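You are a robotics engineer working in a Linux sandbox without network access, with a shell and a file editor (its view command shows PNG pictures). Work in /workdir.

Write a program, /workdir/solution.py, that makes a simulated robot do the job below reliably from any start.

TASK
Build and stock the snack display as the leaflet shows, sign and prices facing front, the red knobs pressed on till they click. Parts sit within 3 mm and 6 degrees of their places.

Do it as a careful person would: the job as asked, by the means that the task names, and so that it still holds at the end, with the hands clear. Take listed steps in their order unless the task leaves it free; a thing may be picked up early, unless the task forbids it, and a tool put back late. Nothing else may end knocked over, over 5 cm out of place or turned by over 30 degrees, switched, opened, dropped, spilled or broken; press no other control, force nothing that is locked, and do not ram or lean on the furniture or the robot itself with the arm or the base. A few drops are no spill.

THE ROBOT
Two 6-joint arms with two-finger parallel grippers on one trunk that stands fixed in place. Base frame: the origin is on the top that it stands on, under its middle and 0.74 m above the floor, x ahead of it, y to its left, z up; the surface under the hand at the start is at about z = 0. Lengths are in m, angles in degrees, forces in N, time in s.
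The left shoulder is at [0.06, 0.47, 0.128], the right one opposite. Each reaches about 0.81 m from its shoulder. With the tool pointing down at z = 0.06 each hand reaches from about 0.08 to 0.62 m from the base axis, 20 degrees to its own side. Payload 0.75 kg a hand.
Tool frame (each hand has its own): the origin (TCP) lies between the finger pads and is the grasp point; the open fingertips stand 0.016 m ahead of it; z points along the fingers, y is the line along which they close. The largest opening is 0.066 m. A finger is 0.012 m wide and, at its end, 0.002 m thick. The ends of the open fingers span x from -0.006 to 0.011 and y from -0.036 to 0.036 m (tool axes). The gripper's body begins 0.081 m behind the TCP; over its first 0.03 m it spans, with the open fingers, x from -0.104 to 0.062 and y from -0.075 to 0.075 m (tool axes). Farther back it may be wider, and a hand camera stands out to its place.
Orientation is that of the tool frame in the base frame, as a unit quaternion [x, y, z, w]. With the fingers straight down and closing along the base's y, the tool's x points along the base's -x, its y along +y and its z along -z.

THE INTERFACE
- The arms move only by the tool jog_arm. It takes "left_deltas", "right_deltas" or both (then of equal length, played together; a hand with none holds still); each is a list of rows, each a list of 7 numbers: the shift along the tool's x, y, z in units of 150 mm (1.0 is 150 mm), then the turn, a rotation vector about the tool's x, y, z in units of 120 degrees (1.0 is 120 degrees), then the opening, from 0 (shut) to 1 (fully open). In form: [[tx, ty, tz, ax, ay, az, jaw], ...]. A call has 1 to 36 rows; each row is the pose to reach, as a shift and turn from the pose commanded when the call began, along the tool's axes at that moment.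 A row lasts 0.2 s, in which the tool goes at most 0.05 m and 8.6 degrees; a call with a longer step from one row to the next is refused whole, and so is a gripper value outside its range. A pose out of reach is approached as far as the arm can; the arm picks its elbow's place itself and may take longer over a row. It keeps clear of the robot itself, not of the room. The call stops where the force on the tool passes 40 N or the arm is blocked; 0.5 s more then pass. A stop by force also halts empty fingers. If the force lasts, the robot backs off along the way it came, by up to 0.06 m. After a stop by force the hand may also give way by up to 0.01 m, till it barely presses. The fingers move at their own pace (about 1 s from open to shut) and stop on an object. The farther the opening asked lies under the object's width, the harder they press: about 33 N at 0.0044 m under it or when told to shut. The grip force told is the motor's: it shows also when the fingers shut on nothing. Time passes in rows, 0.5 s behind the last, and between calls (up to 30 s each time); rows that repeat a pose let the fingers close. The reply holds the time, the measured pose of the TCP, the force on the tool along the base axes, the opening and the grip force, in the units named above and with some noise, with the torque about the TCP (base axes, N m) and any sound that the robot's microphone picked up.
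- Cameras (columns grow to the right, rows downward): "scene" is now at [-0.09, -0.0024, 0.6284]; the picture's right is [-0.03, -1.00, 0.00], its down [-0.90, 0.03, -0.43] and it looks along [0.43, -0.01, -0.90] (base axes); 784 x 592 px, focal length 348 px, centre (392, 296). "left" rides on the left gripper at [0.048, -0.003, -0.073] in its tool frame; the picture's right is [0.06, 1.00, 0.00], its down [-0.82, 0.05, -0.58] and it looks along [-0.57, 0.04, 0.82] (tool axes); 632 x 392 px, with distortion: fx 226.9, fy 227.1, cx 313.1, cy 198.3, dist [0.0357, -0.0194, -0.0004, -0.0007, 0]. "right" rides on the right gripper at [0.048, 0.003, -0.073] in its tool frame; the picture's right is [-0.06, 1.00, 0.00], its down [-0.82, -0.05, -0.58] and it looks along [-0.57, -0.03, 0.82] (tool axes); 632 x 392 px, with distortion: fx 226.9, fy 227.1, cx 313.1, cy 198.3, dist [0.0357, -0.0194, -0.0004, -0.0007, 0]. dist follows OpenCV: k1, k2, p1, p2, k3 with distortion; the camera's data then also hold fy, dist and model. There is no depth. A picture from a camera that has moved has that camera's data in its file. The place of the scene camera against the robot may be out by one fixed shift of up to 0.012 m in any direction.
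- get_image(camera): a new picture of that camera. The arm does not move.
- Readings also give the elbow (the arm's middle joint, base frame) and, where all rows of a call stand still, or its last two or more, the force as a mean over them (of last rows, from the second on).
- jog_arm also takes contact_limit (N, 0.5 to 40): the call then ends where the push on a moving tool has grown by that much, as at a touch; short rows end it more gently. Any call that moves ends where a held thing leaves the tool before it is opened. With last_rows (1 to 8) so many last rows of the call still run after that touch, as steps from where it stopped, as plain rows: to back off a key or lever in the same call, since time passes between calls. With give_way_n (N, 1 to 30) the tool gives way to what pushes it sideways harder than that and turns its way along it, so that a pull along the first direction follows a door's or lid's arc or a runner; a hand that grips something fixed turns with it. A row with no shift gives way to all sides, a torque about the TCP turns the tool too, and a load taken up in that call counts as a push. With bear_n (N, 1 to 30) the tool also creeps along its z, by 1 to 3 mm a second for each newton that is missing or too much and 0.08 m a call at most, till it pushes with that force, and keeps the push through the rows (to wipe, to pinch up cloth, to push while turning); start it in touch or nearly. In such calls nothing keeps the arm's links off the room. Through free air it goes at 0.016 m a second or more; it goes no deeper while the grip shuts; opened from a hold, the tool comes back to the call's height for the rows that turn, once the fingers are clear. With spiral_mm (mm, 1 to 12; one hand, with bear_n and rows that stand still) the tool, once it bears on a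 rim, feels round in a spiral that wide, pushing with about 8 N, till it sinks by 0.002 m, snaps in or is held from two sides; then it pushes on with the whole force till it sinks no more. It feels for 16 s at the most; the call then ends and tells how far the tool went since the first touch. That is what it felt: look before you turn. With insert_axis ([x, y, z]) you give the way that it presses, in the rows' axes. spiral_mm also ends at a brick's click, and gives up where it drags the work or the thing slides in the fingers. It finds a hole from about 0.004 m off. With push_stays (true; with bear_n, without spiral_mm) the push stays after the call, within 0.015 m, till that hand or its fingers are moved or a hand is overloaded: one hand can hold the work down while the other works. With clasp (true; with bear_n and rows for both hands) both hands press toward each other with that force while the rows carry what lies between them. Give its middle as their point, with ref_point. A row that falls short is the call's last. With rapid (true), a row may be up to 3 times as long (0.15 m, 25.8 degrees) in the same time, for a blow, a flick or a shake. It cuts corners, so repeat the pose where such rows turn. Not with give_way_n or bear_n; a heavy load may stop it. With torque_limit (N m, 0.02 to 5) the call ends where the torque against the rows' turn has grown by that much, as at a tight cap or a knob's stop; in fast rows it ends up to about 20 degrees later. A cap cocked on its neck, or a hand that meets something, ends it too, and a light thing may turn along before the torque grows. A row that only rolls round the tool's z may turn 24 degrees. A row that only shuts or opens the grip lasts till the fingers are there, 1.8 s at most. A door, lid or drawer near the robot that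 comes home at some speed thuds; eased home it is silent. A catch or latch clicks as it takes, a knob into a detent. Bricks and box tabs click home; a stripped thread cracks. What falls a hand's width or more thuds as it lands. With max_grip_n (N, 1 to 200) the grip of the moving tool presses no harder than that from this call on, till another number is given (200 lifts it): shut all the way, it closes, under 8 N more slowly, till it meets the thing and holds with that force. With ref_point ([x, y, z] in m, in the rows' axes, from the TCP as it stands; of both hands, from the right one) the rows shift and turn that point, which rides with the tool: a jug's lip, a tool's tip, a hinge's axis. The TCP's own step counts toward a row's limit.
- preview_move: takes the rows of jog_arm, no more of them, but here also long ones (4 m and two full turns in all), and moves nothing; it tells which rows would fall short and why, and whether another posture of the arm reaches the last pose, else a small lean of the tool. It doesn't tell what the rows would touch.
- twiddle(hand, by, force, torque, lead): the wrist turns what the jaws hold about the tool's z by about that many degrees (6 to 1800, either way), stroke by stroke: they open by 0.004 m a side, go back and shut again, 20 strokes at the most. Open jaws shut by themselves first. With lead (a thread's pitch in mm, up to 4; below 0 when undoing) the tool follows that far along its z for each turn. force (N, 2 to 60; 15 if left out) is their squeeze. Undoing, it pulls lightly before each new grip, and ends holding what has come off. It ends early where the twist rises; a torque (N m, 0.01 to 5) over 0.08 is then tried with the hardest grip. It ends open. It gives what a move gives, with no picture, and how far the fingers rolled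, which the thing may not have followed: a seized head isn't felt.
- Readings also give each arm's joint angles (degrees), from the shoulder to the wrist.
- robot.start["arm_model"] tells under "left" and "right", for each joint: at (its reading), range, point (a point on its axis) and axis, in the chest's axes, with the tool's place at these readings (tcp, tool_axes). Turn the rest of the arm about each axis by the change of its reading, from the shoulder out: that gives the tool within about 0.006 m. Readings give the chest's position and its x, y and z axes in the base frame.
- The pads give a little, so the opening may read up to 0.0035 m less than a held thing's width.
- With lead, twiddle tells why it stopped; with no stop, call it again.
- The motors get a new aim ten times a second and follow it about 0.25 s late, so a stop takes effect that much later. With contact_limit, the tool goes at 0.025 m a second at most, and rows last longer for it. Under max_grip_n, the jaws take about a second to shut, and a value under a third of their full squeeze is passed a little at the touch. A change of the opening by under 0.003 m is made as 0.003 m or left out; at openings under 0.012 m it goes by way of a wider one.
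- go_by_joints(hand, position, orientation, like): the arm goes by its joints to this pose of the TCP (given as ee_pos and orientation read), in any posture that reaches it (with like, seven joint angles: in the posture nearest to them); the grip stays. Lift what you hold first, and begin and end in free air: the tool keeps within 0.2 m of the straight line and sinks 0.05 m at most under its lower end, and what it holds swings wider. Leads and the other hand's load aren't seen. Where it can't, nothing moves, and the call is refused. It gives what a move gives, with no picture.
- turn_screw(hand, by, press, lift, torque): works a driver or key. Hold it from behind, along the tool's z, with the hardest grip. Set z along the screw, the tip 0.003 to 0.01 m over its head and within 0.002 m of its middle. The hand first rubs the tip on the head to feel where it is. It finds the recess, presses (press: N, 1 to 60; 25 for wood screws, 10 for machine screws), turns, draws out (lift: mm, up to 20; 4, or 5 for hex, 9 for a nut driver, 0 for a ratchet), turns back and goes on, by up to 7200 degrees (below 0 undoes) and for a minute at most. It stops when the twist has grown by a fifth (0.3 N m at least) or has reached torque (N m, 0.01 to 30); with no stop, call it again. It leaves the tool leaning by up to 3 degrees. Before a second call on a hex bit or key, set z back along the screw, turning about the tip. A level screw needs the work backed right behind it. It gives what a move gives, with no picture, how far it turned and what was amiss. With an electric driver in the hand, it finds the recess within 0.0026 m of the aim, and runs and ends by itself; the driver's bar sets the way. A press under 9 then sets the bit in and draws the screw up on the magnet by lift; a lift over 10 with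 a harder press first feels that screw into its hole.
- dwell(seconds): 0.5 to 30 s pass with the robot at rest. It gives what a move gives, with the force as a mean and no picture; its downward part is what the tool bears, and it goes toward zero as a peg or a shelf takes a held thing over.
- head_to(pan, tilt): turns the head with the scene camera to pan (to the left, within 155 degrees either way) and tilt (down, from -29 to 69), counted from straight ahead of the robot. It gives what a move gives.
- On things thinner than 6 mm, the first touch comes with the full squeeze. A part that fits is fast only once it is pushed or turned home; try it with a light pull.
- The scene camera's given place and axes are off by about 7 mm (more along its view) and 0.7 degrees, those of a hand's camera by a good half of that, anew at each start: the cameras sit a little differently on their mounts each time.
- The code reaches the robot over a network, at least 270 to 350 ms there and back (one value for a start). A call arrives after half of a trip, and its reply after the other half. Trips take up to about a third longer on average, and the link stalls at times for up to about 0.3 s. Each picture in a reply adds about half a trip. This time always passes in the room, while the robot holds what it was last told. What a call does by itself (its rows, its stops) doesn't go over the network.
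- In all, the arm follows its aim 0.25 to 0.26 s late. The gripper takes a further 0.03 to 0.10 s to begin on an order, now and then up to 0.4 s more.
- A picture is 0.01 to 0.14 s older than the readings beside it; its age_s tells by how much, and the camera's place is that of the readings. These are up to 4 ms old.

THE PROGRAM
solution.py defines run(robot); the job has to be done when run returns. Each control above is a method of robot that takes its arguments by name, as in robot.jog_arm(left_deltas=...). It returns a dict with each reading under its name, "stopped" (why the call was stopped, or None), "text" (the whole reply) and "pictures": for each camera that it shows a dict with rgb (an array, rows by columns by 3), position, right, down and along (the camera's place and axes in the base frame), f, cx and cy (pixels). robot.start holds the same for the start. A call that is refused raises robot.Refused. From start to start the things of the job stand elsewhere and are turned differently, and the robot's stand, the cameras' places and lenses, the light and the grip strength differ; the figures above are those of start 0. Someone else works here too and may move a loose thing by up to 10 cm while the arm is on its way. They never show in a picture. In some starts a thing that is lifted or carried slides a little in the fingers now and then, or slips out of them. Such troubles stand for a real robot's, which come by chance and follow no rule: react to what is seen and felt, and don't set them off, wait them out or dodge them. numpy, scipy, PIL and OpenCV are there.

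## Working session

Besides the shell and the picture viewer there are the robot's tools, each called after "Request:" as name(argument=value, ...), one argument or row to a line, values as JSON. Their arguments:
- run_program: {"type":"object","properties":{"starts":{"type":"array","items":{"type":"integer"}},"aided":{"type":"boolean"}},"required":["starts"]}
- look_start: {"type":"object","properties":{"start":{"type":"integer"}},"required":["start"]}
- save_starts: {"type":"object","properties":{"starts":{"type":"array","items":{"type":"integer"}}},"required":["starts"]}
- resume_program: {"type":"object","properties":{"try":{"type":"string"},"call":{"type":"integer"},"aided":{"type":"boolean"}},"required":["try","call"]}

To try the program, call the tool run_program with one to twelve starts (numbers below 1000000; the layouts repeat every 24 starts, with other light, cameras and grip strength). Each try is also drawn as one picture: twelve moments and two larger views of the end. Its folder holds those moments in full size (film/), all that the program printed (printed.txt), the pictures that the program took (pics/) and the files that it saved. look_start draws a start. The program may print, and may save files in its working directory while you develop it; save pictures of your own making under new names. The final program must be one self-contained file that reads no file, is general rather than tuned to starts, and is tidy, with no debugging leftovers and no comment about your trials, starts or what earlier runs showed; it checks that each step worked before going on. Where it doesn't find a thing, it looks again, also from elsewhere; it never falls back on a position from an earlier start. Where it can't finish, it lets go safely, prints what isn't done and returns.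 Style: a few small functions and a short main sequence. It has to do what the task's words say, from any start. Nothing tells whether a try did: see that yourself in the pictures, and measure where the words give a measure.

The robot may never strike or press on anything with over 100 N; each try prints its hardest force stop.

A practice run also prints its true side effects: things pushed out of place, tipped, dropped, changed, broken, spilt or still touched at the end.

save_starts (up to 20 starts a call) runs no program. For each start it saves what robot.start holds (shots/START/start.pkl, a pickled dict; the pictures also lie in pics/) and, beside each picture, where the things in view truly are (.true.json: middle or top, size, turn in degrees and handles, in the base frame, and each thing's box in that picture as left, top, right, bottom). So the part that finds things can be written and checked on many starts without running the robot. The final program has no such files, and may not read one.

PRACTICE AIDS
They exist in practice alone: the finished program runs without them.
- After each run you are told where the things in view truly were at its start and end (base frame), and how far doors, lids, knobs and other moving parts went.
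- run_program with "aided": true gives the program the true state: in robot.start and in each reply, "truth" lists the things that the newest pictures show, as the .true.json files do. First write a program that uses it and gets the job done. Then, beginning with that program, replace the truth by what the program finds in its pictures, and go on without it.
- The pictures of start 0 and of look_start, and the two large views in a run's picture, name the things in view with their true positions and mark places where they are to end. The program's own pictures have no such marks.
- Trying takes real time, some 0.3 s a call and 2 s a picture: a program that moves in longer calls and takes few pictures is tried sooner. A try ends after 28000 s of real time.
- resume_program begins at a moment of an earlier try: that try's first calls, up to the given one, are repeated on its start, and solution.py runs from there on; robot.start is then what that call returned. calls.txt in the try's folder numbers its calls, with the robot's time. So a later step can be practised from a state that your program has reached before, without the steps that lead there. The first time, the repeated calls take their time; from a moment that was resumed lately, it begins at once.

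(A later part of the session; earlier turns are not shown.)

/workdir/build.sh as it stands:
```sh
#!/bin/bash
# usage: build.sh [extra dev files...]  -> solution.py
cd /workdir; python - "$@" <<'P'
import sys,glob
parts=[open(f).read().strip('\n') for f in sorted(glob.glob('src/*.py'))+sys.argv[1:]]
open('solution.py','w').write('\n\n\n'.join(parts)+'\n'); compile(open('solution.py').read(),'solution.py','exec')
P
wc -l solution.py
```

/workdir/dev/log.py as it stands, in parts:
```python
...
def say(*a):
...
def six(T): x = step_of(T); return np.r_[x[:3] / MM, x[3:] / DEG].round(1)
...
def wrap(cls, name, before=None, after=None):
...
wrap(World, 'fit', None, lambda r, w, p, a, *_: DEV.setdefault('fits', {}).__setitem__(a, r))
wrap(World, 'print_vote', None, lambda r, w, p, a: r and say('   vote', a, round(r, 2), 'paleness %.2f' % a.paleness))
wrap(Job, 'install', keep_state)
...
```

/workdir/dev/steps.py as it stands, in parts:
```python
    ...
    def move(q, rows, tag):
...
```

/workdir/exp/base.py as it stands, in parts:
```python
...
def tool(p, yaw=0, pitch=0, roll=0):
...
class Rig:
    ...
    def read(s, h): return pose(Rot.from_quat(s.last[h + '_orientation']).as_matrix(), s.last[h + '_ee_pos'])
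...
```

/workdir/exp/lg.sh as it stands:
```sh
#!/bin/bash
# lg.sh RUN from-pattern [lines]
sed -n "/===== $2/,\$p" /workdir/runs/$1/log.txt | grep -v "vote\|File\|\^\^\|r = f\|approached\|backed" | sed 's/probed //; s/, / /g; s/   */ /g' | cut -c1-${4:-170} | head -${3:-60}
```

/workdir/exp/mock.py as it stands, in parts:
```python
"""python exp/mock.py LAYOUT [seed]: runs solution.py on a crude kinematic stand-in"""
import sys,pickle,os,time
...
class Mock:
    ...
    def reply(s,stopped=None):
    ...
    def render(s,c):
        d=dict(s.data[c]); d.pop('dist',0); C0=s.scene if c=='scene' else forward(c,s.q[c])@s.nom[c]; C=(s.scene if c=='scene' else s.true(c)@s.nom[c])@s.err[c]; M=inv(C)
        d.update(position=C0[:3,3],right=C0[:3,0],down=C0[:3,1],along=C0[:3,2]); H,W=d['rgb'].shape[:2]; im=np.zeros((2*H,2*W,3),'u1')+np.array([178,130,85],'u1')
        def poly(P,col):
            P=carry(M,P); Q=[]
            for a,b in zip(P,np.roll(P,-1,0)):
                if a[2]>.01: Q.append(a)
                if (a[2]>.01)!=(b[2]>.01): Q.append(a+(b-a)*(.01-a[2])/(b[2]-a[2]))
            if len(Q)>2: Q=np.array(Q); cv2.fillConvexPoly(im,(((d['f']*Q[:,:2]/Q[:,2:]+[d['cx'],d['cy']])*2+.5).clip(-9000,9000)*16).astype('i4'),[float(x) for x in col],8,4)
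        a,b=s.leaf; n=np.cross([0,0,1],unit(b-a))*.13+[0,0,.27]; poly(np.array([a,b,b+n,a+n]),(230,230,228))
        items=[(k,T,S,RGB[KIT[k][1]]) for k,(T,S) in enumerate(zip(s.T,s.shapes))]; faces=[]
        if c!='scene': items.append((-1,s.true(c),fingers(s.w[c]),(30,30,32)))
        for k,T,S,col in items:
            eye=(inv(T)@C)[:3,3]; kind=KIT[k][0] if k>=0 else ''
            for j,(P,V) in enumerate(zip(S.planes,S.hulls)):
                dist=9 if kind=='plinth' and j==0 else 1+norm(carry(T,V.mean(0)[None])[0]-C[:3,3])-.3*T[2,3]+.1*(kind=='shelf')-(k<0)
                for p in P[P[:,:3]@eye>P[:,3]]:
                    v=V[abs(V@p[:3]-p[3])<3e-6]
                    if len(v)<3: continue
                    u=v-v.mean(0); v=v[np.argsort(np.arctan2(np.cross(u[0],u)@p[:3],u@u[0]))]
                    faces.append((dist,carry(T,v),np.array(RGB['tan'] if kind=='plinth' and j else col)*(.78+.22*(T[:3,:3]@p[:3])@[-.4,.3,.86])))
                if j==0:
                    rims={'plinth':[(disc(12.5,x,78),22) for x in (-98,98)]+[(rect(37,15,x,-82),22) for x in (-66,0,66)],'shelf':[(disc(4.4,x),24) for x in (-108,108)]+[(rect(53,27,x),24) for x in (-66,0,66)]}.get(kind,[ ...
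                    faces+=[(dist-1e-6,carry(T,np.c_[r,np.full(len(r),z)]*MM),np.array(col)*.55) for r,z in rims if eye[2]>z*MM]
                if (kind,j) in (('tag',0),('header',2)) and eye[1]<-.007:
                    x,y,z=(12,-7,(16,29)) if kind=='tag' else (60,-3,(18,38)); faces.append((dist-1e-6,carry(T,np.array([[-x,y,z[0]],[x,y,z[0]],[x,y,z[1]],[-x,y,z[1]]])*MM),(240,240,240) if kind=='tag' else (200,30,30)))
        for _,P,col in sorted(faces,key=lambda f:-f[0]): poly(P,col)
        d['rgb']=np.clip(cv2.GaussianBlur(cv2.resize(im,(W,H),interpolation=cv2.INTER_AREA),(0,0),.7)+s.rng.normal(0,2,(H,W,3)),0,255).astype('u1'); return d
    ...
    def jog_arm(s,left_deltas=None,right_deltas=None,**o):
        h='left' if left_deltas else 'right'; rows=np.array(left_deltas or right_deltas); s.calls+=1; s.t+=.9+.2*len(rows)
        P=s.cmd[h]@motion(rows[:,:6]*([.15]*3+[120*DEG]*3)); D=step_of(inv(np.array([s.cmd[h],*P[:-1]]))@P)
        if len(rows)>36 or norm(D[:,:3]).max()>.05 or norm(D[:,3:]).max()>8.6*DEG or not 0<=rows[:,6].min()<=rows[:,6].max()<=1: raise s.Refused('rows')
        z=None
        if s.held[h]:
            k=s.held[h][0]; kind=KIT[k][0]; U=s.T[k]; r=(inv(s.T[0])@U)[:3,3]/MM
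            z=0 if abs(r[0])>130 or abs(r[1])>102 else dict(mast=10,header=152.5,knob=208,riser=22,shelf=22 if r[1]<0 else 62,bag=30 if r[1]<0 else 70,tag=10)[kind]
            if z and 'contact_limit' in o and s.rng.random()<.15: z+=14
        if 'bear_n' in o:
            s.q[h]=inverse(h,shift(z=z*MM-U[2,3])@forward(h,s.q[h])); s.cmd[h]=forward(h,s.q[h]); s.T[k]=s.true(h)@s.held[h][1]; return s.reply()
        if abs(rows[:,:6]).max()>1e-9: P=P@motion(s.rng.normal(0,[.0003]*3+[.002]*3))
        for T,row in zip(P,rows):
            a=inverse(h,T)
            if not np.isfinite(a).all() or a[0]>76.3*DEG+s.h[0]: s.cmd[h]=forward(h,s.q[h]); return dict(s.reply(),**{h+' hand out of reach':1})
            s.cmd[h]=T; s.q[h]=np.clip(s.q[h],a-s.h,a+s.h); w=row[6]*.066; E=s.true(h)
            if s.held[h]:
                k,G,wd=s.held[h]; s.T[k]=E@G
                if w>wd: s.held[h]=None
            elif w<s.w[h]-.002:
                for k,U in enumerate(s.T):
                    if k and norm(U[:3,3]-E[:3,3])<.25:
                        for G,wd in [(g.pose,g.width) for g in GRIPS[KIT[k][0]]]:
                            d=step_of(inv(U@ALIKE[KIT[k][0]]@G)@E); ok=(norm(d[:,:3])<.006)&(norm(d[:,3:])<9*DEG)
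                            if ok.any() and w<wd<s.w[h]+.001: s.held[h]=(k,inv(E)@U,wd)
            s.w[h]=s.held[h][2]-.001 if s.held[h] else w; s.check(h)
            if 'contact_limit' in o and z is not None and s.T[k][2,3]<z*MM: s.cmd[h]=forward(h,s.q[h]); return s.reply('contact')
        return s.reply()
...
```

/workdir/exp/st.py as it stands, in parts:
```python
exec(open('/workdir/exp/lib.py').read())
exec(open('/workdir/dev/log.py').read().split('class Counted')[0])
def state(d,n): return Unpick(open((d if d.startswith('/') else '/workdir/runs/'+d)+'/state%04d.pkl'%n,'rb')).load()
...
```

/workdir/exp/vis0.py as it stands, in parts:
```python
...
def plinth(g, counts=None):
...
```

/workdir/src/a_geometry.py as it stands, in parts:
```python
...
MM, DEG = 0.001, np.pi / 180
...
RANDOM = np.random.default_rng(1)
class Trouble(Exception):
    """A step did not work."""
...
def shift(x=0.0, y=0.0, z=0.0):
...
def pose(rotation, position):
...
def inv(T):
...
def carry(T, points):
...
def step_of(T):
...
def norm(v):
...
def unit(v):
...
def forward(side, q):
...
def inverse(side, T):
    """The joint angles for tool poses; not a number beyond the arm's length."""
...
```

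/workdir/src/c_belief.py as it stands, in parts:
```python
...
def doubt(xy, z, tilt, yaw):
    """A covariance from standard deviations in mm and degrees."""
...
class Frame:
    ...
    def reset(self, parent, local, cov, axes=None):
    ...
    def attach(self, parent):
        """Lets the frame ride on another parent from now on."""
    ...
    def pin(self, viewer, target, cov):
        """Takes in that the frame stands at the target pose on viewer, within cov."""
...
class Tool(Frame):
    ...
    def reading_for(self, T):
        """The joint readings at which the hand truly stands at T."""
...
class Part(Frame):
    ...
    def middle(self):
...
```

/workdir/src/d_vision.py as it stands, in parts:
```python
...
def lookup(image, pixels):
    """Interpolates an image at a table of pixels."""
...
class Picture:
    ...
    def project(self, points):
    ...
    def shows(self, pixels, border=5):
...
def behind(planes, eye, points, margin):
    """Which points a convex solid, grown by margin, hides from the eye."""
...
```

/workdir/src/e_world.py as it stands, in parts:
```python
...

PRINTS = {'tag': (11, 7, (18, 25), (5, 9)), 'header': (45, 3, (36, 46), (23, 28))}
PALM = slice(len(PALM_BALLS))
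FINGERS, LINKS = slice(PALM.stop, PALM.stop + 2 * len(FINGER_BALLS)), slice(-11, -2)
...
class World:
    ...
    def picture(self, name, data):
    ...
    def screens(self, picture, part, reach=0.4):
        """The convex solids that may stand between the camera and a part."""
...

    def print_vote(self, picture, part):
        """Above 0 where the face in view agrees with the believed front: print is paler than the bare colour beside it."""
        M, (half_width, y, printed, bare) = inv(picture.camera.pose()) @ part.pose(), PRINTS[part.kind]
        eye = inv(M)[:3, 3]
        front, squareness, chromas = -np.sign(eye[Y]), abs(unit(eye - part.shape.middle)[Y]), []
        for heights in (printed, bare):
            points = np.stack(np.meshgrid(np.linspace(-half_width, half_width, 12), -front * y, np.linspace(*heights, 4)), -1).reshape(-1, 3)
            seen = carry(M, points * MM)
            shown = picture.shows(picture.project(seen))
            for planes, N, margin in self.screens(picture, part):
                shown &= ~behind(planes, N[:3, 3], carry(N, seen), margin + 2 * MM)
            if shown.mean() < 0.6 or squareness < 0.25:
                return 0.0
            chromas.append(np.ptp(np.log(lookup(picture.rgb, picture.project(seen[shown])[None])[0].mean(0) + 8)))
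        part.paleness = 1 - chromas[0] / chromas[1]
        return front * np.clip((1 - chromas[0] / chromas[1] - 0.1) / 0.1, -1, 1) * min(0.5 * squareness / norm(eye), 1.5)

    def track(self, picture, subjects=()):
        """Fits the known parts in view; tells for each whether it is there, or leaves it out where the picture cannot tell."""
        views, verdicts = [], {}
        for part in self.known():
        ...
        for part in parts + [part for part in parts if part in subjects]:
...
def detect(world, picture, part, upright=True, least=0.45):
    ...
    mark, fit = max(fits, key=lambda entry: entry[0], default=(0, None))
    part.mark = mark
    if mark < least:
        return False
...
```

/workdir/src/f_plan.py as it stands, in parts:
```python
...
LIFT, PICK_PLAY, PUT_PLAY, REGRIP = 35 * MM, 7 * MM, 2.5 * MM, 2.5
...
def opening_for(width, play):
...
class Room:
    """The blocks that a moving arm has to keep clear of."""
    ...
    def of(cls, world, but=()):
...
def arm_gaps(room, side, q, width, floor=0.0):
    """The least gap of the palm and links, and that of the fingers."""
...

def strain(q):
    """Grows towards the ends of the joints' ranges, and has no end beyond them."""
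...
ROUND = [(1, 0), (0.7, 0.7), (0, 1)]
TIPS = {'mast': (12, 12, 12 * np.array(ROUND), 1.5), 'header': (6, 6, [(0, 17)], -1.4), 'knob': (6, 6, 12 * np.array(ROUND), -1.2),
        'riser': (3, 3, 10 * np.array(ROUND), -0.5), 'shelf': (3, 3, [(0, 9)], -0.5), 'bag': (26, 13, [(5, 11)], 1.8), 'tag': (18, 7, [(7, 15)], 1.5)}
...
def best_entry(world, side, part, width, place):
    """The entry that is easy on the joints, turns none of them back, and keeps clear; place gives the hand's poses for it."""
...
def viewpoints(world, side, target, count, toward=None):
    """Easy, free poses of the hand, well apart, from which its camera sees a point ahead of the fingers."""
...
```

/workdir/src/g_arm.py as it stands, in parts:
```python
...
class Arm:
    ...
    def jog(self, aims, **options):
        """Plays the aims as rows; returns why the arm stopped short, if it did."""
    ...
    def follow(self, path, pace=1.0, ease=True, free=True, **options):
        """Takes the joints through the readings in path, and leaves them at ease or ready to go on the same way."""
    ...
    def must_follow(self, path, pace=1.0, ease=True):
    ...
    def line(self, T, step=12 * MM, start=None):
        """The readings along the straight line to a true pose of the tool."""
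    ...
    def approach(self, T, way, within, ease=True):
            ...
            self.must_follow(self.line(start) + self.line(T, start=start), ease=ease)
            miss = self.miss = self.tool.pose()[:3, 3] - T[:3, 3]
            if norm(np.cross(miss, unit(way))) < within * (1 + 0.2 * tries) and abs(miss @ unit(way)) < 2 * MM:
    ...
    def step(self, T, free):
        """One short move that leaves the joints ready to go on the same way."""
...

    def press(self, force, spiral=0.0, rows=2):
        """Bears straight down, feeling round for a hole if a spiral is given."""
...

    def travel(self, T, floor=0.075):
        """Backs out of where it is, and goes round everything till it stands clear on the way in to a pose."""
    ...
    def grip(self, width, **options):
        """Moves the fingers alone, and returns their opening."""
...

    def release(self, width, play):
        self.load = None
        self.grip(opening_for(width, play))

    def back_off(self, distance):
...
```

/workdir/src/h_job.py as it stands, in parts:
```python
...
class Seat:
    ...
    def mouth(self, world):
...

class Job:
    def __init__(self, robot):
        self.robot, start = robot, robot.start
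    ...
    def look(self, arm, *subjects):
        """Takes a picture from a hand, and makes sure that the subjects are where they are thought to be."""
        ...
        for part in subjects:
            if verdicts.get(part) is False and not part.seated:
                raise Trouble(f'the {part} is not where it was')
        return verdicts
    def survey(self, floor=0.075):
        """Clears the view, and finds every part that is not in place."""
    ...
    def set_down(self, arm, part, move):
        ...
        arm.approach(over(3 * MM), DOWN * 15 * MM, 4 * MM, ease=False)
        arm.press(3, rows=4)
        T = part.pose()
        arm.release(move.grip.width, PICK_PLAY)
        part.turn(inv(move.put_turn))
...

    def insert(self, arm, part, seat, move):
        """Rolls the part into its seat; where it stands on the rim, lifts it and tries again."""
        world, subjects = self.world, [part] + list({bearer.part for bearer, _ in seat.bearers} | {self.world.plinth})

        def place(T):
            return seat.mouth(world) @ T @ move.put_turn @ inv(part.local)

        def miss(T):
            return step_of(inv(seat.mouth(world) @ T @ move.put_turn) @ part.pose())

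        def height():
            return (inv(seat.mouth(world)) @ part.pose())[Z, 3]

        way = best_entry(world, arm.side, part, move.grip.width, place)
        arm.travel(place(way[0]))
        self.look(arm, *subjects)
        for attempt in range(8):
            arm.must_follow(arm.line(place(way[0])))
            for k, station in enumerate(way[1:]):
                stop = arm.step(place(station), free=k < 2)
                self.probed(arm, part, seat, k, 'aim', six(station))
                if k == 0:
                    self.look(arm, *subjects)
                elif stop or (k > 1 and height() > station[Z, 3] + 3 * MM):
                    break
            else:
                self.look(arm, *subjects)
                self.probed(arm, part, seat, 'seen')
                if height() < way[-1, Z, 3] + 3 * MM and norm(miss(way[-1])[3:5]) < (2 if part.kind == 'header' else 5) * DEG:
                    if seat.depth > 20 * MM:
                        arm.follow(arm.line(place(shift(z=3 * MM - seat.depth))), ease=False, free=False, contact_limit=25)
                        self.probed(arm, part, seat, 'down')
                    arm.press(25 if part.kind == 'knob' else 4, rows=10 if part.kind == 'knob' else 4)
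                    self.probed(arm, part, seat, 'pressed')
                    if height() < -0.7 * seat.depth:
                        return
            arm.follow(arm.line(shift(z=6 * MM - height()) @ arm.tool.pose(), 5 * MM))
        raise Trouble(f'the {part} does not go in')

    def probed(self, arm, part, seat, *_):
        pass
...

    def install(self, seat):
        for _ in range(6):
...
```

```bash
cd /workdir; exp/lg.sh 017_start9 "left mast" 85 130 | grep -v look
```

```text
 21 65.1 ===== left mast
 22 71.9 pick mast [ 424. -105. 104.] left w18@0,130 lean60 cost0.2
 23 73.5 grip 32.0 -> 32.0 0.0 tool moved [-0.8 0.1 -0.8]
 29 87.8 grip 0.0 -> 14.9 33.4 tool moved [-0.3 0.1 0.4]
 31 89.9 in hand [-0.4 0.1 -4.5 0.1 0.5 0. ]
 31 89.9 insert
 36 107.6 [-3.9 -2.6 2.4 -12.9 13.2 0.0] F [3.8 -7.2 -0.7] 0 aim [-2.7 -2.7 8.2]
 38 110.3 [-1.0 -1.5 4.1 -10.3 10.3 0.0] F [3.8 -5.6 -0.5] 1 aim [-1.8 -1.8 5.0]
 39 111.6 [-1.8 -1.0 1.9 -7.3 7.4 0.1] F [3.6 -5.5 -1.4] 2 aim [-0.6 -0.6 1.2]
 40 112.8 [-0.6 0.5 -0.2 -5.1 4.9 0.1] F [4.5 -6.2 0.1] 3 aim [0.6 0.6 -2.0]
 41 114.2 [-1.0 0.6 -1.9 -2.8 2.8 0.0] F [3.4 -5.1 -0.5] 4 aim [0.5 0.5 -5.2]
 44 119.9 [-3.6 -1.6 4.4 -13.0 13.4 -0.3] F [4.8 -6.7 -1.0] 0 aim [-2.7 -2.7 8.2]
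 46 122.7 [-2.4 -1.5 3.0 -10.0 10.0 0.1] F [5.1 -5.4 -2.0] 1 aim [-1.8 -1.8 5.0]
 47 124.0 [-0.9 -1.6 2.0 -7.4 7.4 0.2] F [3.4 -5.2 0.0] 2 aim [-0.6 -0.6 1.2]
 48 125.3 [-0.9 0.2 -0.7 -5.2 5.4 0.2] F [3.3 -5.6 -1.0] 3 aim [0.6 0.6 -2.0]
 49 126.5 [-1.0 0.5 -1.7 -2.9 3.0 0.1] F [4.2 -4.2 -1.4] 4 aim [0.5 0.5 -5.2]
 52 132.2 [-2.7 -3.1 1.8 -13.1 13.2 -0.2] F [3.7 -6.6 -1.0] 0 aim [-2.7 -2.7 8.2]
 54 134.8 [-2.0 -1.9 4.8 -10.2 10.5 0.1] F [3.9 -5.7 -0.9] 1 aim [-1.8 -1.8 5.0]
 55 136.3 [-0.2 -1.7 2.1 -7.7 7.3 -0.1] F [4.0 -5.3 -0.9] 2 aim [-0.6 -0.6 1.2]
 56 137.6 [-0.1 1.8 -0.4 -5.0 5.0 -0.2] F [2.4 -4.5 -0.8] 3 aim [0.6 0.6 -2.0]
 57 138.8 [-0.1 2.3 -1.0 -2.7 2.7 -0.4] F [3.0 -4.3 0.4] 4 aim [0.5 0.5 -5.2]
 60 144.6 [-3.7 -0.6 3.3 -12.7 13.4 -0.2] F [2.8 -5.7 -0.1] 0 aim [-2.7 -2.7 8.2]
 62 147.4 [-2.3 -1.8 4.4 -10.3 10.2 -0.2] F [3.8 -5.0 -0.2] 1 aim [-1.8 -1.8 5.0]
 63 148.7 [-0.5 -1.7 1.4 -7.6 7.6 0.0] F [3.6 -5.3 -0.6] 2 aim [-0.6 -0.6 1.2]
 64 149.9 [0.5 1.1 0.2 -4.9 5.2 -0.1] F [4.1 -5.6 -0.3] 3 aim [0.6 0.6 -2.0]
 65 151.2 [1.3 2.5 -0.9 -2.3 2.6 -0.1] F [2.8 -4.2 1.6] 4 aim [0.5 0.5 -5.2]
 68 157.1 [-4.9 -2.8 2.2 -12.9 13.5 -0.3] F [3.2 -5.5 -0.4] 0 aim [-2.7 -2.7 8.2]
 70 159.9 [-0.6 -2.6 4.0 -10.6 10.1 0.1] F [3.9 -5.8 -0.9] 1 aim [-1.8 -1.8 5.0]
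 71 161.4 [0.3 0.0 2.4 -7.4 7.4 0.2] F [3.3 -5.9 -1.2] 2 aim [-0.6 -0.6 1.2]
 72 162.7 [2.2 1.6 0.7 -5.0 4.8 0.2] F [3.3 -6.0 -1.3] 3 aim [0.6 0.6 -2.0]
 73 164.0 [1.4 1.6 -0.3 -2.4 2.5 0.1] F [3.8 -5.7 0.8] 4 aim [0.5 0.5 -5.2]
 76 169.7 [-3.6 -2.4 1.8 -13.0 13.3 0.0] F [4.3 -6.7 -0.3] 0 aim [-2.7 -2.7 8.2]
 78 172.6 [-0.6 -2.1 5.7 -10.2 10.3 -0.1] F [3.9 -6.4 -1.5] 1 aim [-1.8 -1.8 5.0]
 79 173.9 [-1.4 -1.5 1.4 -7.6 7.4 -0.2] F [3.5 -5.9 -1.5] 2 aim [-0.6 -0.6 1.2]
 80 175.4 [-2.0 -0.8 -1.3 -5.3 5.1 -0.2] F [3.4 -5.7 -0.6] 3 aim [0.6 0.6 -2.0]
 81 176.7 [-1.8 0.5 -2.7 -2.8 2.8 -0.2] F [3.0 -5.0 -1.0] 4 aim [0.5 0.5 -5.2]
 82 178.1 [-1.9 0.3 -6.1 0.3 -0.2 -0.2] F [4.6 -5.9 -0.6] 5 aim [0.0 0.0 -9.0]
 83 178.1 [-0.3 -0.0 -6.1 0.4 -0.2 -0.1] F [4.6 -5.9 -0.6] seen
 84 181.2 [-1.1 1.8 -7.5 1.2 -0.7 -0.1] F [0.7 -2.5 -0.1] pressed
 87 187.4 [-2.3 -3.0 2.9 -12.9 13.0 0.1] F [4.3 -6.2 -0.6] 0 aim [-2.7 -2.7 8.2]
 89 190.2 [-2.2 -2.1 4.8 -10.5 10.5 0.1] F [3.4 -6.4 -0.6] 1 aim [-1.8 -1.8 5.0]
 90 191.7 [-2.0 -0.4 1.1 -7.3 7.6 0.1] F [3.8 -5.4 -0.5] 2 aim [-0.6 -0.6 1.2]
 91 193.0 [-1.2 1.3 -1.8 -4.8 5.1 0.1] F [4.4 -5.6 -1.1] 3 aim [0.6 0.6 -2.0]
 92 194.3 [-1.4 0.8 -5.0 -2.8 2.7 0.0] F [3.7 -6.2 -1.3] 4 aim [0.5 0.5 -5.2]
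 93 195.6 [-1.5 2.7 -7.8 0.3 -0.3 0.0] F [2.3 -6.8 -1.4] 5 aim [0.0 0.0 -9.0]
 94 195.6 [-0.2 0.8 -7.9 -0.2 -0.4 -0.0] F [2.3 -6.8 -1.4] seen
 95 198.4 [-1.2 2.8 -9.4 0.6 -0.8 -0.2] F [2.0 -2.3 0.7] pressed
 95 198.4 leave; in hand [-1.6 -0.7 -4.5 -0.2 1.5 0. ]
 96 199.9 grip 23.0 -> 22.6 0.0 tool moved [-0.2 -1. -1.2]
 98 202.2 before pin [ 0.1 1.6 -1.4 0.5 0.4 -0.1]
 98 202.2 sits [ 0.2 0.8 -12.3 0.4 0.4 -0. ]
 98 202.2 ===== right mast
 100 211.6 pick mast [ 409. -218. 104.] right w18@0,130 lean50 cost0.2
 101 213.6 grip 32.0 -> 32.0 0.0 tool moved [ 0.5 -0.3 -0.2]
 107 229.8 grip 0.0 -> 16.3 33.0 tool moved [0.2 0. 0.3]
 109 231.9 in hand [-0.9 -0.2 -1.8 -0. -0.1 0. ]
 109 231.9 insert
 113 242.5 [1.0 -2.7 4.1 -18.2 -0.5 -0.2] F [5.8 6.8 1.3] 0 aim [0.0 -3.7 8.3]
 115 245.0 [-0.3 -2.4 4.4 -14.8 -0.2 -0.1] F [4.5 6.7 0.3] 1 aim [0.0 -2.5 5.1]
 116 246.3 [-0.2 -0.9 2.2 -10.5 0.4 -0.1] F [4.1 6.4 -0.4] 2 aim [0.0 -0.8 1.2]
 117 247.6 [0.2 -0.2 -0.7 -7.3 0.3 0.2] F [3.8 7.1 -1.0] 3 aim [0.0 0.9 -2.0]
 118 248.9 [-1.1 1.0 -2.7 -4.0 0.3 -0.0] F [3.6 5.8 -0.3] 4 aim [0.0 0.7 -5.2]
 119 250.2 [-1.6 1.0 -6.5 0.2 0.6 0.2] F [4.8 5.8 -0.2] 5 aim [0.0 0.0 -9.0]
 120 250.2 [0.5 -0.6 -7.6 -0.3 0.2 0.3] F [4.8 5.8 -0.2] seen
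 121 253.1 [-1.7 1.4 -7.6 0.6 0.8 0.2] F [3.3 2.7 1.4] pressed
 124 259.2 [0.8 -3.2 1.2 -18.4 -0.5 -0.1] F [5.4 7.4 0.9] 0 aim [0.0 -3.7 8.3]
```

```bash
cd /workdir; python - <<'P'
import re
def sub(f,a,b,c=1):
    s=open(f).read(); assert a in s,(f,a); open(f,'w').write(s.replace(a,b,c))
f='src/e_world.py'
sub(f,"""PRINTS = {'tag': (11, 7, (18, 25), (5, 9)), 'header': (45, 3, (36, 46), (23, 28))}
""","""# Half the thickness, a printed and a bare patch (x and z, mm) of the front, and the mix of colours that the ink raises.
PRINTS = {'tag': (7, (np.r_[-11:12:2], (18, 20, 22, 24)), (np.r_[-11:12:2], (7, 9, 11))),
          'header': (3, (np.r_[-44:45:4], (37, 40, 43, 46)), (np.r_[-80:-61:3, 62:81:3], (41, 44, 47)))}
INKS = {'yellow': (1, -1, 0), 'pink': (-1, 1, 0), 'green': (0, -1, 1), 'blue': (1, 0, -1)}
""")
s=open(f).read(); a=s.index("    def print_vote"); b=s.index("    def track(")
s=s[:a]+'''    def print_vote(self, picture, part):
        """Above 0 where the face in view, printed or bare, agrees with the believed front."""
        M, (y, *patches) = inv(picture.camera.pose()) @ part.pose(), PRINTS[part.kind]
        eye = inv(M)[:3, 3]
        front, squareness, inks = -np.sign(eye[Y]), abs(unit(eye - part.shape.middle)[Y]), []
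        for xs, zs in patches:
            seen = carry(M, np.stack(np.meshgrid(xs, -front * y, zs), -1).reshape(-1, 3) * MM)
            shown = picture.shows(picture.project(seen))
            for planes, N, margin in self.screens(picture, part):
                shown &= ~behind(planes, N[:3, 3], carry(N, seen), margin + 2 * MM)
            if shown.mean() < 0.6 or squareness < 0.25:
                return 0.0
            inks.append(np.log(lookup(picture.rgb, picture.project(seen[shown])[None])[0].mean(0) + 8) @ INKS[part.colour])
        return front * np.clip((inks[0] - inks[1] - 0.09) / 0.09, -1, 1) * min(0.5 * squareness / norm(eye), 1.5)

'''+s[b:]
s=s.replace("    part.mark = mark\n","")
open(f,'w').write(s)
sub('dev/log.py',", round(r, 2), 'paleness %.2f' % a.paleness)",", round(r, 2))")
sub('exp/mock.py',"(60,-3,(18,38))","(50,-3,(36,47))")
P
grep -n "mark" exp/plan.py exp/mklay.py; cat exp/plan.py; grep -n "heard\|stopped': '" runs/017_start*/replies.txt | sed 's/left_ee_pos.*chest axes/../' | cut -c1-260 | head
```

```text
exp/mklay.py:17:        elif a.known and a.mark>0.45: out.append(shift(*a.pose()[:2,3])@spin(Z,np.arctan2(a.pose()[1,0],a.pose()[0,0])))
"""planning only: python exp/plan.py layouts..."""
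exec(open('/workdir/exp/lib.py').read())
L=pickle.load(open('/workdir/exp/layouts.pkl','rb'))
def name(m): 
    G=m.grip.pose; p=(G@shift(x=2*MM))[:3,3]/MM; return '%s%d@%d,%d/%d'%(m.side[0].upper(),m.grip.width/MM+.5,round(p[0]),round(p[2]),np.arctan2(G[2,0],-G[2,2])/DEG+.5*np.sign(G[2,0]))
for s in [int(a) for a in sys.argv[1:] if a!='-v']:
    w,st=world_of(s); t0=time.time()
    for a,T in zip(w.parts,L[s]['poses']): a.stand(T,1,1)
    p=w.picture('scene',st['pictures']['scene']); w.leaflet_foot=(p,p.project(carry(inv(p.camera.pose()),L[s]['leaf'])))
    j=Job.__new__(Job); j.world=w; o=[]; n=0
    for seat in leaflet_steps(w):
        e=''
        for _ in range(4):
            try: a,m=j.choose(seat)
            except Trouble as t:
                e+=' !!'+str(t); a=[a for a in w.parts if a.kind==seat.kind and seat.colour in (None,a.colour) and not a.seated][0]; break
            e+=' '+name(m)+'(%.0f)'%m.cost
            if m.spot is None: break
            a.stand(m.spot,1,1); n+=1
        a.local=seat.home(w); a.seated=True; seat.part=a; o+=[seat.kind[:3]+e] if '-v' in sys.argv or '!' in e or m.cost>7 or e.count('(')>2 else []
    print(s,'yaw %.0f'%(np.arctan2(w.plinth.pose()[1,0],w.plinth.pose()[0,0])/DEG),'%.0fs'%(time.time()-t0),'regrips',n,'; '.join(o),flush=True)
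runs/017_start9/replies.txt:150:#192 jog_arm {'left_deltas': 10, 'bear_n': 25, 'insert_axis': [-0.27954242882117997, -0.00749826101311535, 0.9601040602822877]} {'stopped': None, 'time': 387.1, '..': [[1.0, 0.0, 0.0003], [0.0, 1.0, 0.0001], [-0.0003, -0.0001, 1
```

```bash
cd /workdir; exp/lg.sh 017_start9 "left knob" 130 130 | grep -v look | tail -42
```

```text
 204 410.2 insert
 209 427.1 [-3.5 -1.1 6.8 12.7 -12.5 0.1] F [-3.1 6.4 -1.3] 0 aim [-2.1 -2.1 6.4]
 211 429.6 [-1.9 -0.9 3.7 10.4 -10.1 0.2] F [-3.0 5.9 -2.2] 1 aim [-1.4 -1.4 3.5]
 212 431.0 [-1.1 -1.8 3.0 7.8 -8.1 -0.1] F [-4.3 5.8 -0.3] 2 aim [-0.5 -0.5 0.1]
 213 432.5 [1.3 -0.1 3.1 5.6 -5.9 -0.3] F [-3.6 6.4 0.0] 3 aim [0.5 0.5 -2.7]
 216 437.6 [-3.5 -4.0 7.0 12.6 -12.6 -0.0] F [-3.1 6.0 -1.8] 0 aim [-2.1 -2.1 6.4]
 218 440.3 [-1.6 -2.2 3.4 10.3 -10.1 0.2] F [-3.2 5.3 -1.5] 1 aim [-1.4 -1.4 3.5]
 219 441.6 [-1.3 0.5 3.5 7.8 -8.0 -0.2] F [-3.1 6.0 0.0] 2 aim [-0.5 -0.5 0.1]
 222 446.7 [-2.9 -2.6 7.9 12.6 -12.6 -0.1] F [-3.5 5.6 -1.0] 0 aim [-2.1 -2.1 6.4]
 224 449.3 [-1.1 -1.1 4.1 10.3 -10.0 0.2] F [-2.7 5.3 -1.5] 1 aim [-1.4 -1.4 3.5]
 225 450.6 [-1.2 -0.6 0.4 7.4 -7.7 -0.1] F [-3.5 5.5 -2.2] 2 aim [-0.5 -0.5 0.1]
 226 451.9 [-1.5 0.3 -2.9 5.0 -5.2 0.1] F [-3.6 7.1 -1.7] 3 aim [0.5 0.5 -2.7]
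 227 453.2 [-1.0 0.2 -4.4 2.6 -2.8 -0.2] F [-4.3 5.7 -1.4] 4 aim [0.4 0.4 -5.6]
 228 454.5 [-0.7 -0.2 -5.1 0.1 -0.2 -0.4] F [-4.7 5.1 -0.9] 5 aim [0.0 0.0 -9.0]
 231 460.7 [-3.6 -2.5 4.8 12.5 -12.2 0.5] F [-0.1 2.4 -3.7] 0 aim [-2.1 -2.1 6.4]
 233 463.2 [-3.9 -2.0 12.7 10.9 -11.1 0.1] F [-2.9 4.8 -2.0] 1 aim [-1.4 -1.4 3.5]
 234 464.6 [-1.4 -1.7 2.7 7.4 -7.5 -0.2] F [-4.0 5.9 -1.4] 2 aim [-0.5 -0.5 0.1]
 235 465.9 [0.7 0.2 -0.5 5.0 -5.1 0.1] F [-4.1 6.7 -2.8] 3 aim [0.5 0.5 -2.7]
 236 467.2 [1.5 0.7 -3.8 2.5 -2.9 -0.1] F [-5.1 6.5 -2.4] 4 aim [0.4 0.4 -5.6]
 237 468.5 [0.5 -0.1 -4.9 0.3 -0.3 -0.2] F [-4.0 6.3 -1.2] 5 aim [0.0 0.0 -9.0]
 240 474.3 [-2.7 -2.2 6.9 12.4 -12.7 -0.2] F [-2.9 4.5 -1.7] 0 aim [-2.1 -2.1 6.4]
 242 476.7 [-3.8 -0.8 10.2 10.8 -10.8 0.3] F [-2.7 6.4 -2.6] 1 aim [-1.4 -1.4 3.5]
 243 478.2 [0.9 -2.0 2.9 7.6 -7.5 -0.2] F [-3.1 6.2 -0.7] 2 aim [-0.5 -0.5 0.1]
 244 479.5 [2.4 -1.3 2.8 5.6 -5.4 -0.4] F [-3.4 6.7 0.1] 3 aim [0.5 0.5 -2.7]
 247 484.8 [-2.4 -3.1 8.0 12.5 -12.7 -0.1] F [-2.5 5.4 -1.7] 0 aim [-2.1 -2.1 6.4]
 249 487.2 [-2.6 -2.4 6.5 10.4 -10.3 -0.1] F [-4.6 6.5 -1.8] 1 aim [-1.4 -1.4 3.5]
 250 488.6 [-0.3 -0.4 0.7 7.4 -7.7 0.3] F [-3.6 6.5 -2.7] 2 aim [-0.5 -0.5 0.1]
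 251 490.0 [0.5 0.5 -2.8 5.1 -5.4 0.1] F [-4.0 6.3 -2.0] 3 aim [0.5 0.5 -2.7]
 252 491.2 [0.3 -0.3 -4.3 2.9 -3.1 0.1] F [-3.9 6.7 -0.8] 4 aim [0.4 0.4 -5.6]
 253 492.7 [-0.5 0.9 -5.2 0.3 -0.5 -0.1] F [-3.5 6.6 -1.2] 5 aim [0.0 0.0 -9.0]
 256 498.7 [-2.7 -2.0 6.5 13.0 -12.7 0.3] F [-1.6 4.1 -1.7] 0 aim [-2.1 -2.1 6.4]
 258 501.0 [-2.5 -3.0 8.3 10.4 -10.4 -0.6] F [-3.0 6.2 -2.6] 1 aim [-1.4 -1.4 3.5]
 259 502.5 [0.1 -1.4 2.8 7.4 -8.0 -0.1] F [-3.4 5.7 -0.9] 2 aim [-0.5 -0.5 0.1]
 260 503.8 [1.2 -1.0 3.1 5.3 -5.7 0.2] F [-3.0 6.1 -0.1] 3 aim [0.5 0.5 -2.7]
 263 509.0 [-2.6 -2.4 6.5 12.7 -12.5 0.2] F [-1.2 4.5 -2.1] 0 aim [-2.1 -2.1 6.4]
 265 511.4 [-1.9 -3.9 9.6 10.4 -10.6 -0.1] F [-3.9 5.1 -1.4] 1 aim [-1.4 -1.4 3.5]
 266 512.9 [-0.2 -0.1 2.1 7.6 -7.9 -0.1] F [-3.5 5.3 -2.7] 2 aim [-0.5 -0.5 0.1]
 267 514.1 [1.5 1.3 -0.8 5.3 -5.5 -0.0] F [-3.5 6.8 -1.9] 3 aim [0.5 0.5 -2.7]
 268 515.5 [0.8 0.7 -3.4 2.9 -3.2 -0.3] F [-4.1 6.3 -3.1] 4 aim [0.4 0.4 -5.6]
 269 517.0 [0.3 1.2 -5.2 0.3 -0.3 -0.1] F [-4.0 6.4 -1.0] 5 aim [0.0 0.0 -9.0]
 270 519.1 TROUBLE in insert : the knob does not go in
 270 519.1 end; cpu 49
```

```bash
cd /workdir; python - <<'P'
def sub(f,a,b,c=1):
    s=open(f).read(); assert a in s,(f,a); open(f,'w').write(s.replace(a,b,c))
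f='src/h_job.py'
s=open(f).read(); a=s.index("    def insert("); b=s.index("    def install(")
s=s[:a]+'''    def insert(self, arm, part, seat, move):
        """Rolls the part into its seat; where it stands on the rim, lifts it and tries again a little aside."""
        world, aside = self.world, np.eye(4)
        supports = list({bearer.part for bearer, _ in seat.bearers} | {world.plinth})

        def place(T):
            return seat.mouth(world) @ aside @ T @ move.put_turn @ inv(part.local)

        def where():
            return step_of(inv(seat.mouth(world) @ aside) @ part.pose() @ inv(move.put_turn))

        def line_up(extra):
            lift = shift(z=max(0, 6 * MM - where()[Z])) @ arm.tool.pose()
            first, second = (place(shift(z=extra) @ T) for T in way[:2])
            arm.must_follow(arm.line(lift, 5 * MM) + arm.line(first, start=lift) + [arm.tool.reading_for(second)], 0.6, ease=False)
            verdicts = self.look(arm, part, *supports)
            if not any(verdicts.get(support) for support in supports):
                raise Trouble(f'the place for the {part} is not where it was')
            self.probed(arm, part, seat, 'lined up', six(way[1]))
            return norm(where()[:3] - way[1, :3, 3]) < 2 * MM

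        def roll_in():
            for k, station in enumerate(way[2:]):
                stop = arm.step(place(station), free=k == 0)
                self.probed(arm, part, seat, k, 'aim', six(station))
                if stop or where()[Z] > station[Z, 3] + 7 * MM:
                    return False
            self.look(arm, part, *supports)
            self.probed(arm, part, seat, 'seen')
            return where()[Z] < -3 * MM and norm(where()[3:5]) < (2 if len(seat.bearers) > 1 and part.kind != 'bag' else 6) * DEG

        way = best_entry(world, arm.side, part, move.grip.width, place)
        arm.travel(place(shift(z=8 * MM) @ way[0]))
        line_up(8 * MM)
        for attempt in range(10):
            aside = shift(*RANDOM.normal(0, 0.3 * MM * min(attempt // 2, 4), 2))
            any(line_up(0) for _ in range(3))
            if roll_in():
                aside = np.eye(4)
                if seat.depth > 20 * MM:
                    arm.follow(arm.line(place(shift(z=3 * MM - seat.depth))), ease=False, free=False, contact_limit=25)
                    self.probed(arm, part, seat, 'down')
                for force in (12, 18, 24, 30, 35) if part.kind == 'knob' else (4, 7):
                    arm.press(force)
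                    self.probed(arm, part, seat, 'pressed', force, arm.reply.get('heard'))
                    if 'snap' in arm.reply.get('heard', '') if part.kind == 'knob' else where()[Z] < 4 * MM - seat.depth:
                        return
        raise Trouble(f'the {part} does not go in')

    def probed(self, arm, part, seat, *_):
        pass

    def leave(self, arm, part, seat, move):
        """Lets go of a part in its seat, and checks that it sits there."""
        world = self.world
        home = inv(world.plinth.pose()) @ seat.home(world)
        arm.release(widest_opening(world, arm.side, part, move.grip))
        part.reset(world.plinth, home, doubt(1, 3, 2, 2))
        arm.back_off(move.grip.back)
        views = iter(viewpoints(world, arm.side, part.middle(), 2))
        while not (self.look(arm, part, world.plinth).get(part) and sits(part, seat.home(world))):
            if (T := next(views, None)) is None:
                part.attach(None)
                raise Trouble(f'the {part} does not sit in its place')
            part.reset(world.plinth, home, doubt(1, 3, 2, 2))
            arm.travel(T)
        part.pin(world.plinth, inv(world.plinth.pose()) @ seat.home(world), doubt(0.4, 0.4, 0.3, 0.5))
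        part.seated, seat.part = True, part

'''+s[b:]
s=s.replace('''class Job:
''','''def sits(part, home):
    off = step_of(inv(home) @ part.pose())
    return norm(off[:3]) < 3 * MM and norm(off[3:5 + bool(part.shape.turns)]) < 5 * DEG


class Job:
''')
s=s.replace("""            if verdicts.get(part) is False and not part.seated:
""","""            if verdicts.get(part) is False and part is subjects[0] and part.parent is not self.world.plinth:
""")
s=s.replace("arm.press(3, rows=4)\n        T = part.pose()\n        arm.release(move.grip.width, PICK_PLAY)","arm.press(3)\n        arm.release(opening_for(move.grip.width, PICK_PLAY))")
open(f,'w').write(s)
f='src/g_arm.py'
s=open(f).read(); a=s.index("    def press("); b=s.index("    def travel(")
s=s[:a]+'''    def press(self, force):
        """Bears straight down for a moment."""
        axis = -forward(self.side, self.aim)[:3, :3].T @ forward(self.side, self.tool.q)[:3, :3] @ self.tool.pose()[Z, :3]
        start, aim = self.tool.q, self.aim
        self.jog(np.array([aim] * 6), bear_n=force, insert_axis=axis.tolist())
        self.aim = aim + self.tool.q - start

'''+s[b:]
s=s.replace("""    def release(self, width, play):
        self.load = None
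        self.grip(opening_for(width, play))""","""    def release(self, opening):
        self.load = None
        self.grip(opening)""").replace("miss = self.miss = ","miss = ")
open(f,'w').write(s)
sub('src/f_plan.py','''def strain(q):''','''def widest_opening(world, side, part, grip):
    """How far the fingers can open where they stand, and still back out freely."""
    room, q = Room.of(world, [part]), inverse(side, world.tools[side].pose() @ shift(z=-np.linspace(0, grip.back, 4)))
    plays = [play for play in np.arange(3, 9) * MM if arm_gaps(room, side, q, opening_for(grip.width, play))[1].min() > 1.5 * MM]
    return opening_for(grip.width, max(plays, default=PUT_PLAY))


def strain(q):''')
sub('src/f_plan.py',"12 * np.array(ROUND), -1.2)","12 * np.array(ROUND), -1.5)")
P
cat > dev/only.py <<'P'
ONLY = dict(line.strip().split(':') for line in open('/workdir/dev/ONLY')) if os.path.exists('/workdir/dev/ONLY') else {}
def only_build(self):
    kinds = ONLY.get(os.getcwd().split('start')[-1], ONLY.get('*', '')).split()
    for seat in self.seats:
        if not seat.part and (seat.kind in kinds or not kinds):
            self.install(seat)
    self.survey()
Job.build = only_build
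P
cat > dev/lenient.py <<'P'
wrap(Part, 'pin', lambda p, v, T, c: isinstance(v, Part) and say('   before pin', six(inv(v.pose() @ T) @ p.pose())))
strict_sits = sits
def sits(part, home):
    say('   sits', six(inv(home) @ part.pose()), strict_sits(part, home)); return True
P
sed -i "s/        if 'bear_n' in o:/        if 'bear_n' in o and kind=='knob': s.T[k]=shift(z=z*MM-U[2,3])@U; s.held[h]=(k,inv(s.true(h))@s.T[k],s.held[h][2]); return dict(s.reply(),heard='snap')\n        if 'bear_n' in o:/" exp/mock.py
printf '0:mast header knob\n9:riser shelf bag tag\n*:\n' > dev/ONLY; rm -f dev/KEEP; ./build.sh dev/log.py dev/lenient.py dev/only.py; export OMP_NUM_THREADS=1; python exp/mock.py 9; grep -c . /tmp/mock/log.txt; grep "TROUBLE\|sits\|Error" /tmp/mock/log.txt | head -30
```

```text
1728 solution.py
TROUBLE the green bag is not where it was
MOCK sim 496 s, 186 calls, 71 pictures, cpu 70 s
header[2.7, 78.9, 152.5] shelf[-0.8, 24.2, 62.0] shelf[1.2, -35.6, 22.0] bag[2.9, 29.8, 103.9] knob[98.3, 76.9, 208.0] knob[-97.8, 77.2, 208.0] mast[-97.8, 78.0, 10.0] mast[98.1, 77.5, 10.0] riser[107.6, 24.4, 22.0] riser[-108.0, 23.9, 21.9]
299
  46  103.4    sits [ 0.4 -0.3  0.7 -0.  -0.1  0. ] True
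  71  153.9    sits [ 0.7 -0.4  1.8 -0.1  0.3 -0. ] True
  98  202.8    sits [ 1.   0.6  0.8  0.2  0.2 -0.3] True
 122  243.4    sits [ 0.4 -0.8  0.7  0.6  0.1 -0. ] True
 147  290.7    sits [-0.2 -1.1  0.4  0.5 -0.1 -0. ] True
 173  340.3    sits [ 0.2 -0.   0.4  0.  -0.  -0. ] True
 197  379.9    sits [-0.4  0.4  0.4  1.  -0.3 -0. ] True
 221  422.5    sits [ 1.1  0.4 -0.   0.3 -0.5 -0. ] True
 246  466.6    sits [-0.6  0.4 -0.1 -0.2 -0.1  0.3] True
 258  495.2 TROUBLE in look : the green bag is not where it was
```

```bash
cd /workdir; tail -18 /tmp/mock/log.txt | cut -c1-220; python exp/sheet.py /tmp/mock 255 258 2>&1 | tail -1; ls /tmp/mock | grep o025
```

```text
 243  463.2 leave; in hand [ 0.4 -0.7  0.3 -0.3 -0.1  0.1]
 244  464.5    grip 29.0 -> 29.0 0 tool moved [0. 0. 0.]
 245  466.6    backed off [-0.7   1.05  3.94]
 246  466.6    look plinth:ok(e0.91 p0.99 s0 n235 d0.1/0.0) shelf:ok(e0.89 p1.00 s0 n580 d0.7/0.4)
 246  466.6    sits [-0.6  0.4 -0.1 -0.2 -0.1  0.3] True
 246  466.6    before pin [-0.6  0.4 -0.1 -0.2 -0.1  0.3]
 246  466.6 ===== upper green bag
 246  466.6 pick green bag [97. 23. 40.] left w52@0,49 lean30 cost1.2
 247  468.4    grip 66.0 -> 66.0 0 tool moved [0. 0. 0.]
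 250  476.2    look green_bag:ok(e0.78 p1.00 s1 n209 d0.5/0.1)
 251  479.6    approached [ 0.5 -0.  -0.5 -0.2 -0.2  0. ] in 1
 252  480.9    grip 0.0 -> 51.0 0 tool moved [0. 0. 0.]
 254  483.0    look green_bag:ok(e0.43 p0.59 s2 n274 d1.1/0.3)
 254  483.0    in hand [ 0.1 -0.1  0.4 -0.3 -0.3  0.1]
 254  483.0 insert
 258  495.2    look plinth:ok(e0.93 p0.99 s0 n262 d0.3/0.1) shelf:ok(e0.59 p0.98 s9 n184 d0.7/0.9) green_bag:NO(e0.41 p0.57 s3 n277 d1.2/0.2)
 258  495.2 TROUBLE in look : the green bag is not where it was
 258  495.2 end; cpu 71
o0250.jpg
o0251.jpg
o0252.jpg
o0254.jpg
o0255.jpg
o0256.jpg
o0258.jpg
```

```bash
cd /workdir; python exp/sheet.py /tmp/mock 250 258
```

```text
(no output)
```

View /workdir/v/a.jpg

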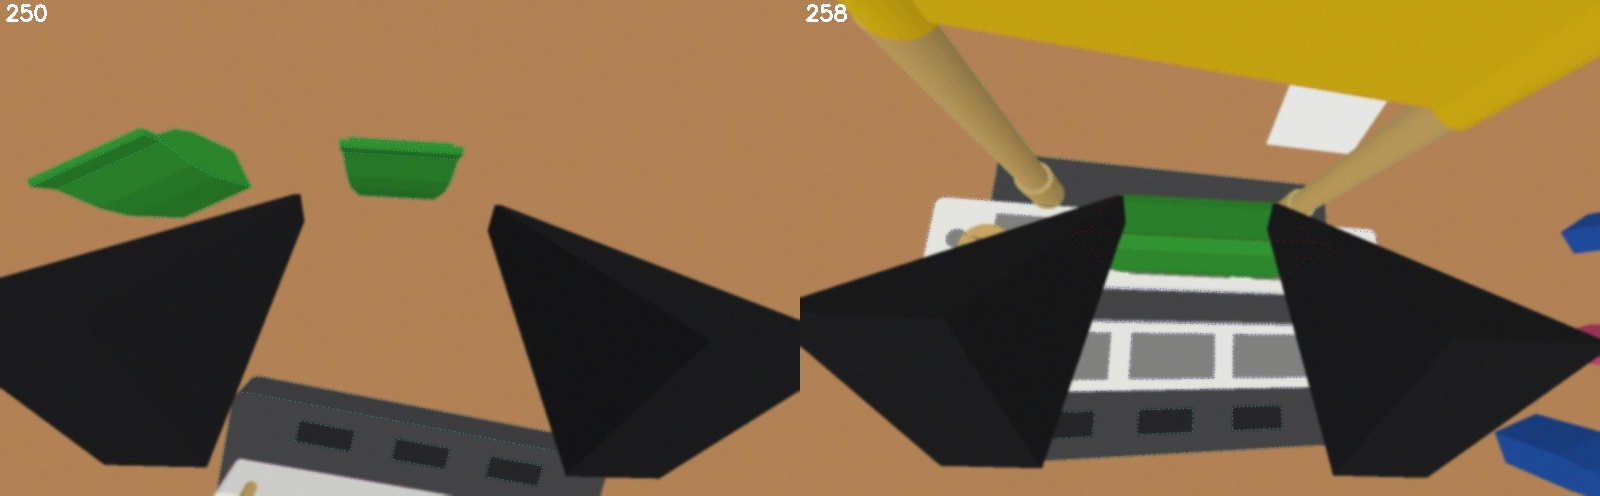

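```bash
cd /workdir; sed -i "s/+.1\*(kind=='shelf')-(k<0)/+.1*(kind=='shelf')-(k<0)-1.5*(kind=='bag' and any(v and v[0]==k for v in s.held.values()))/" exp/mock.py
```

```text
(no output)
```

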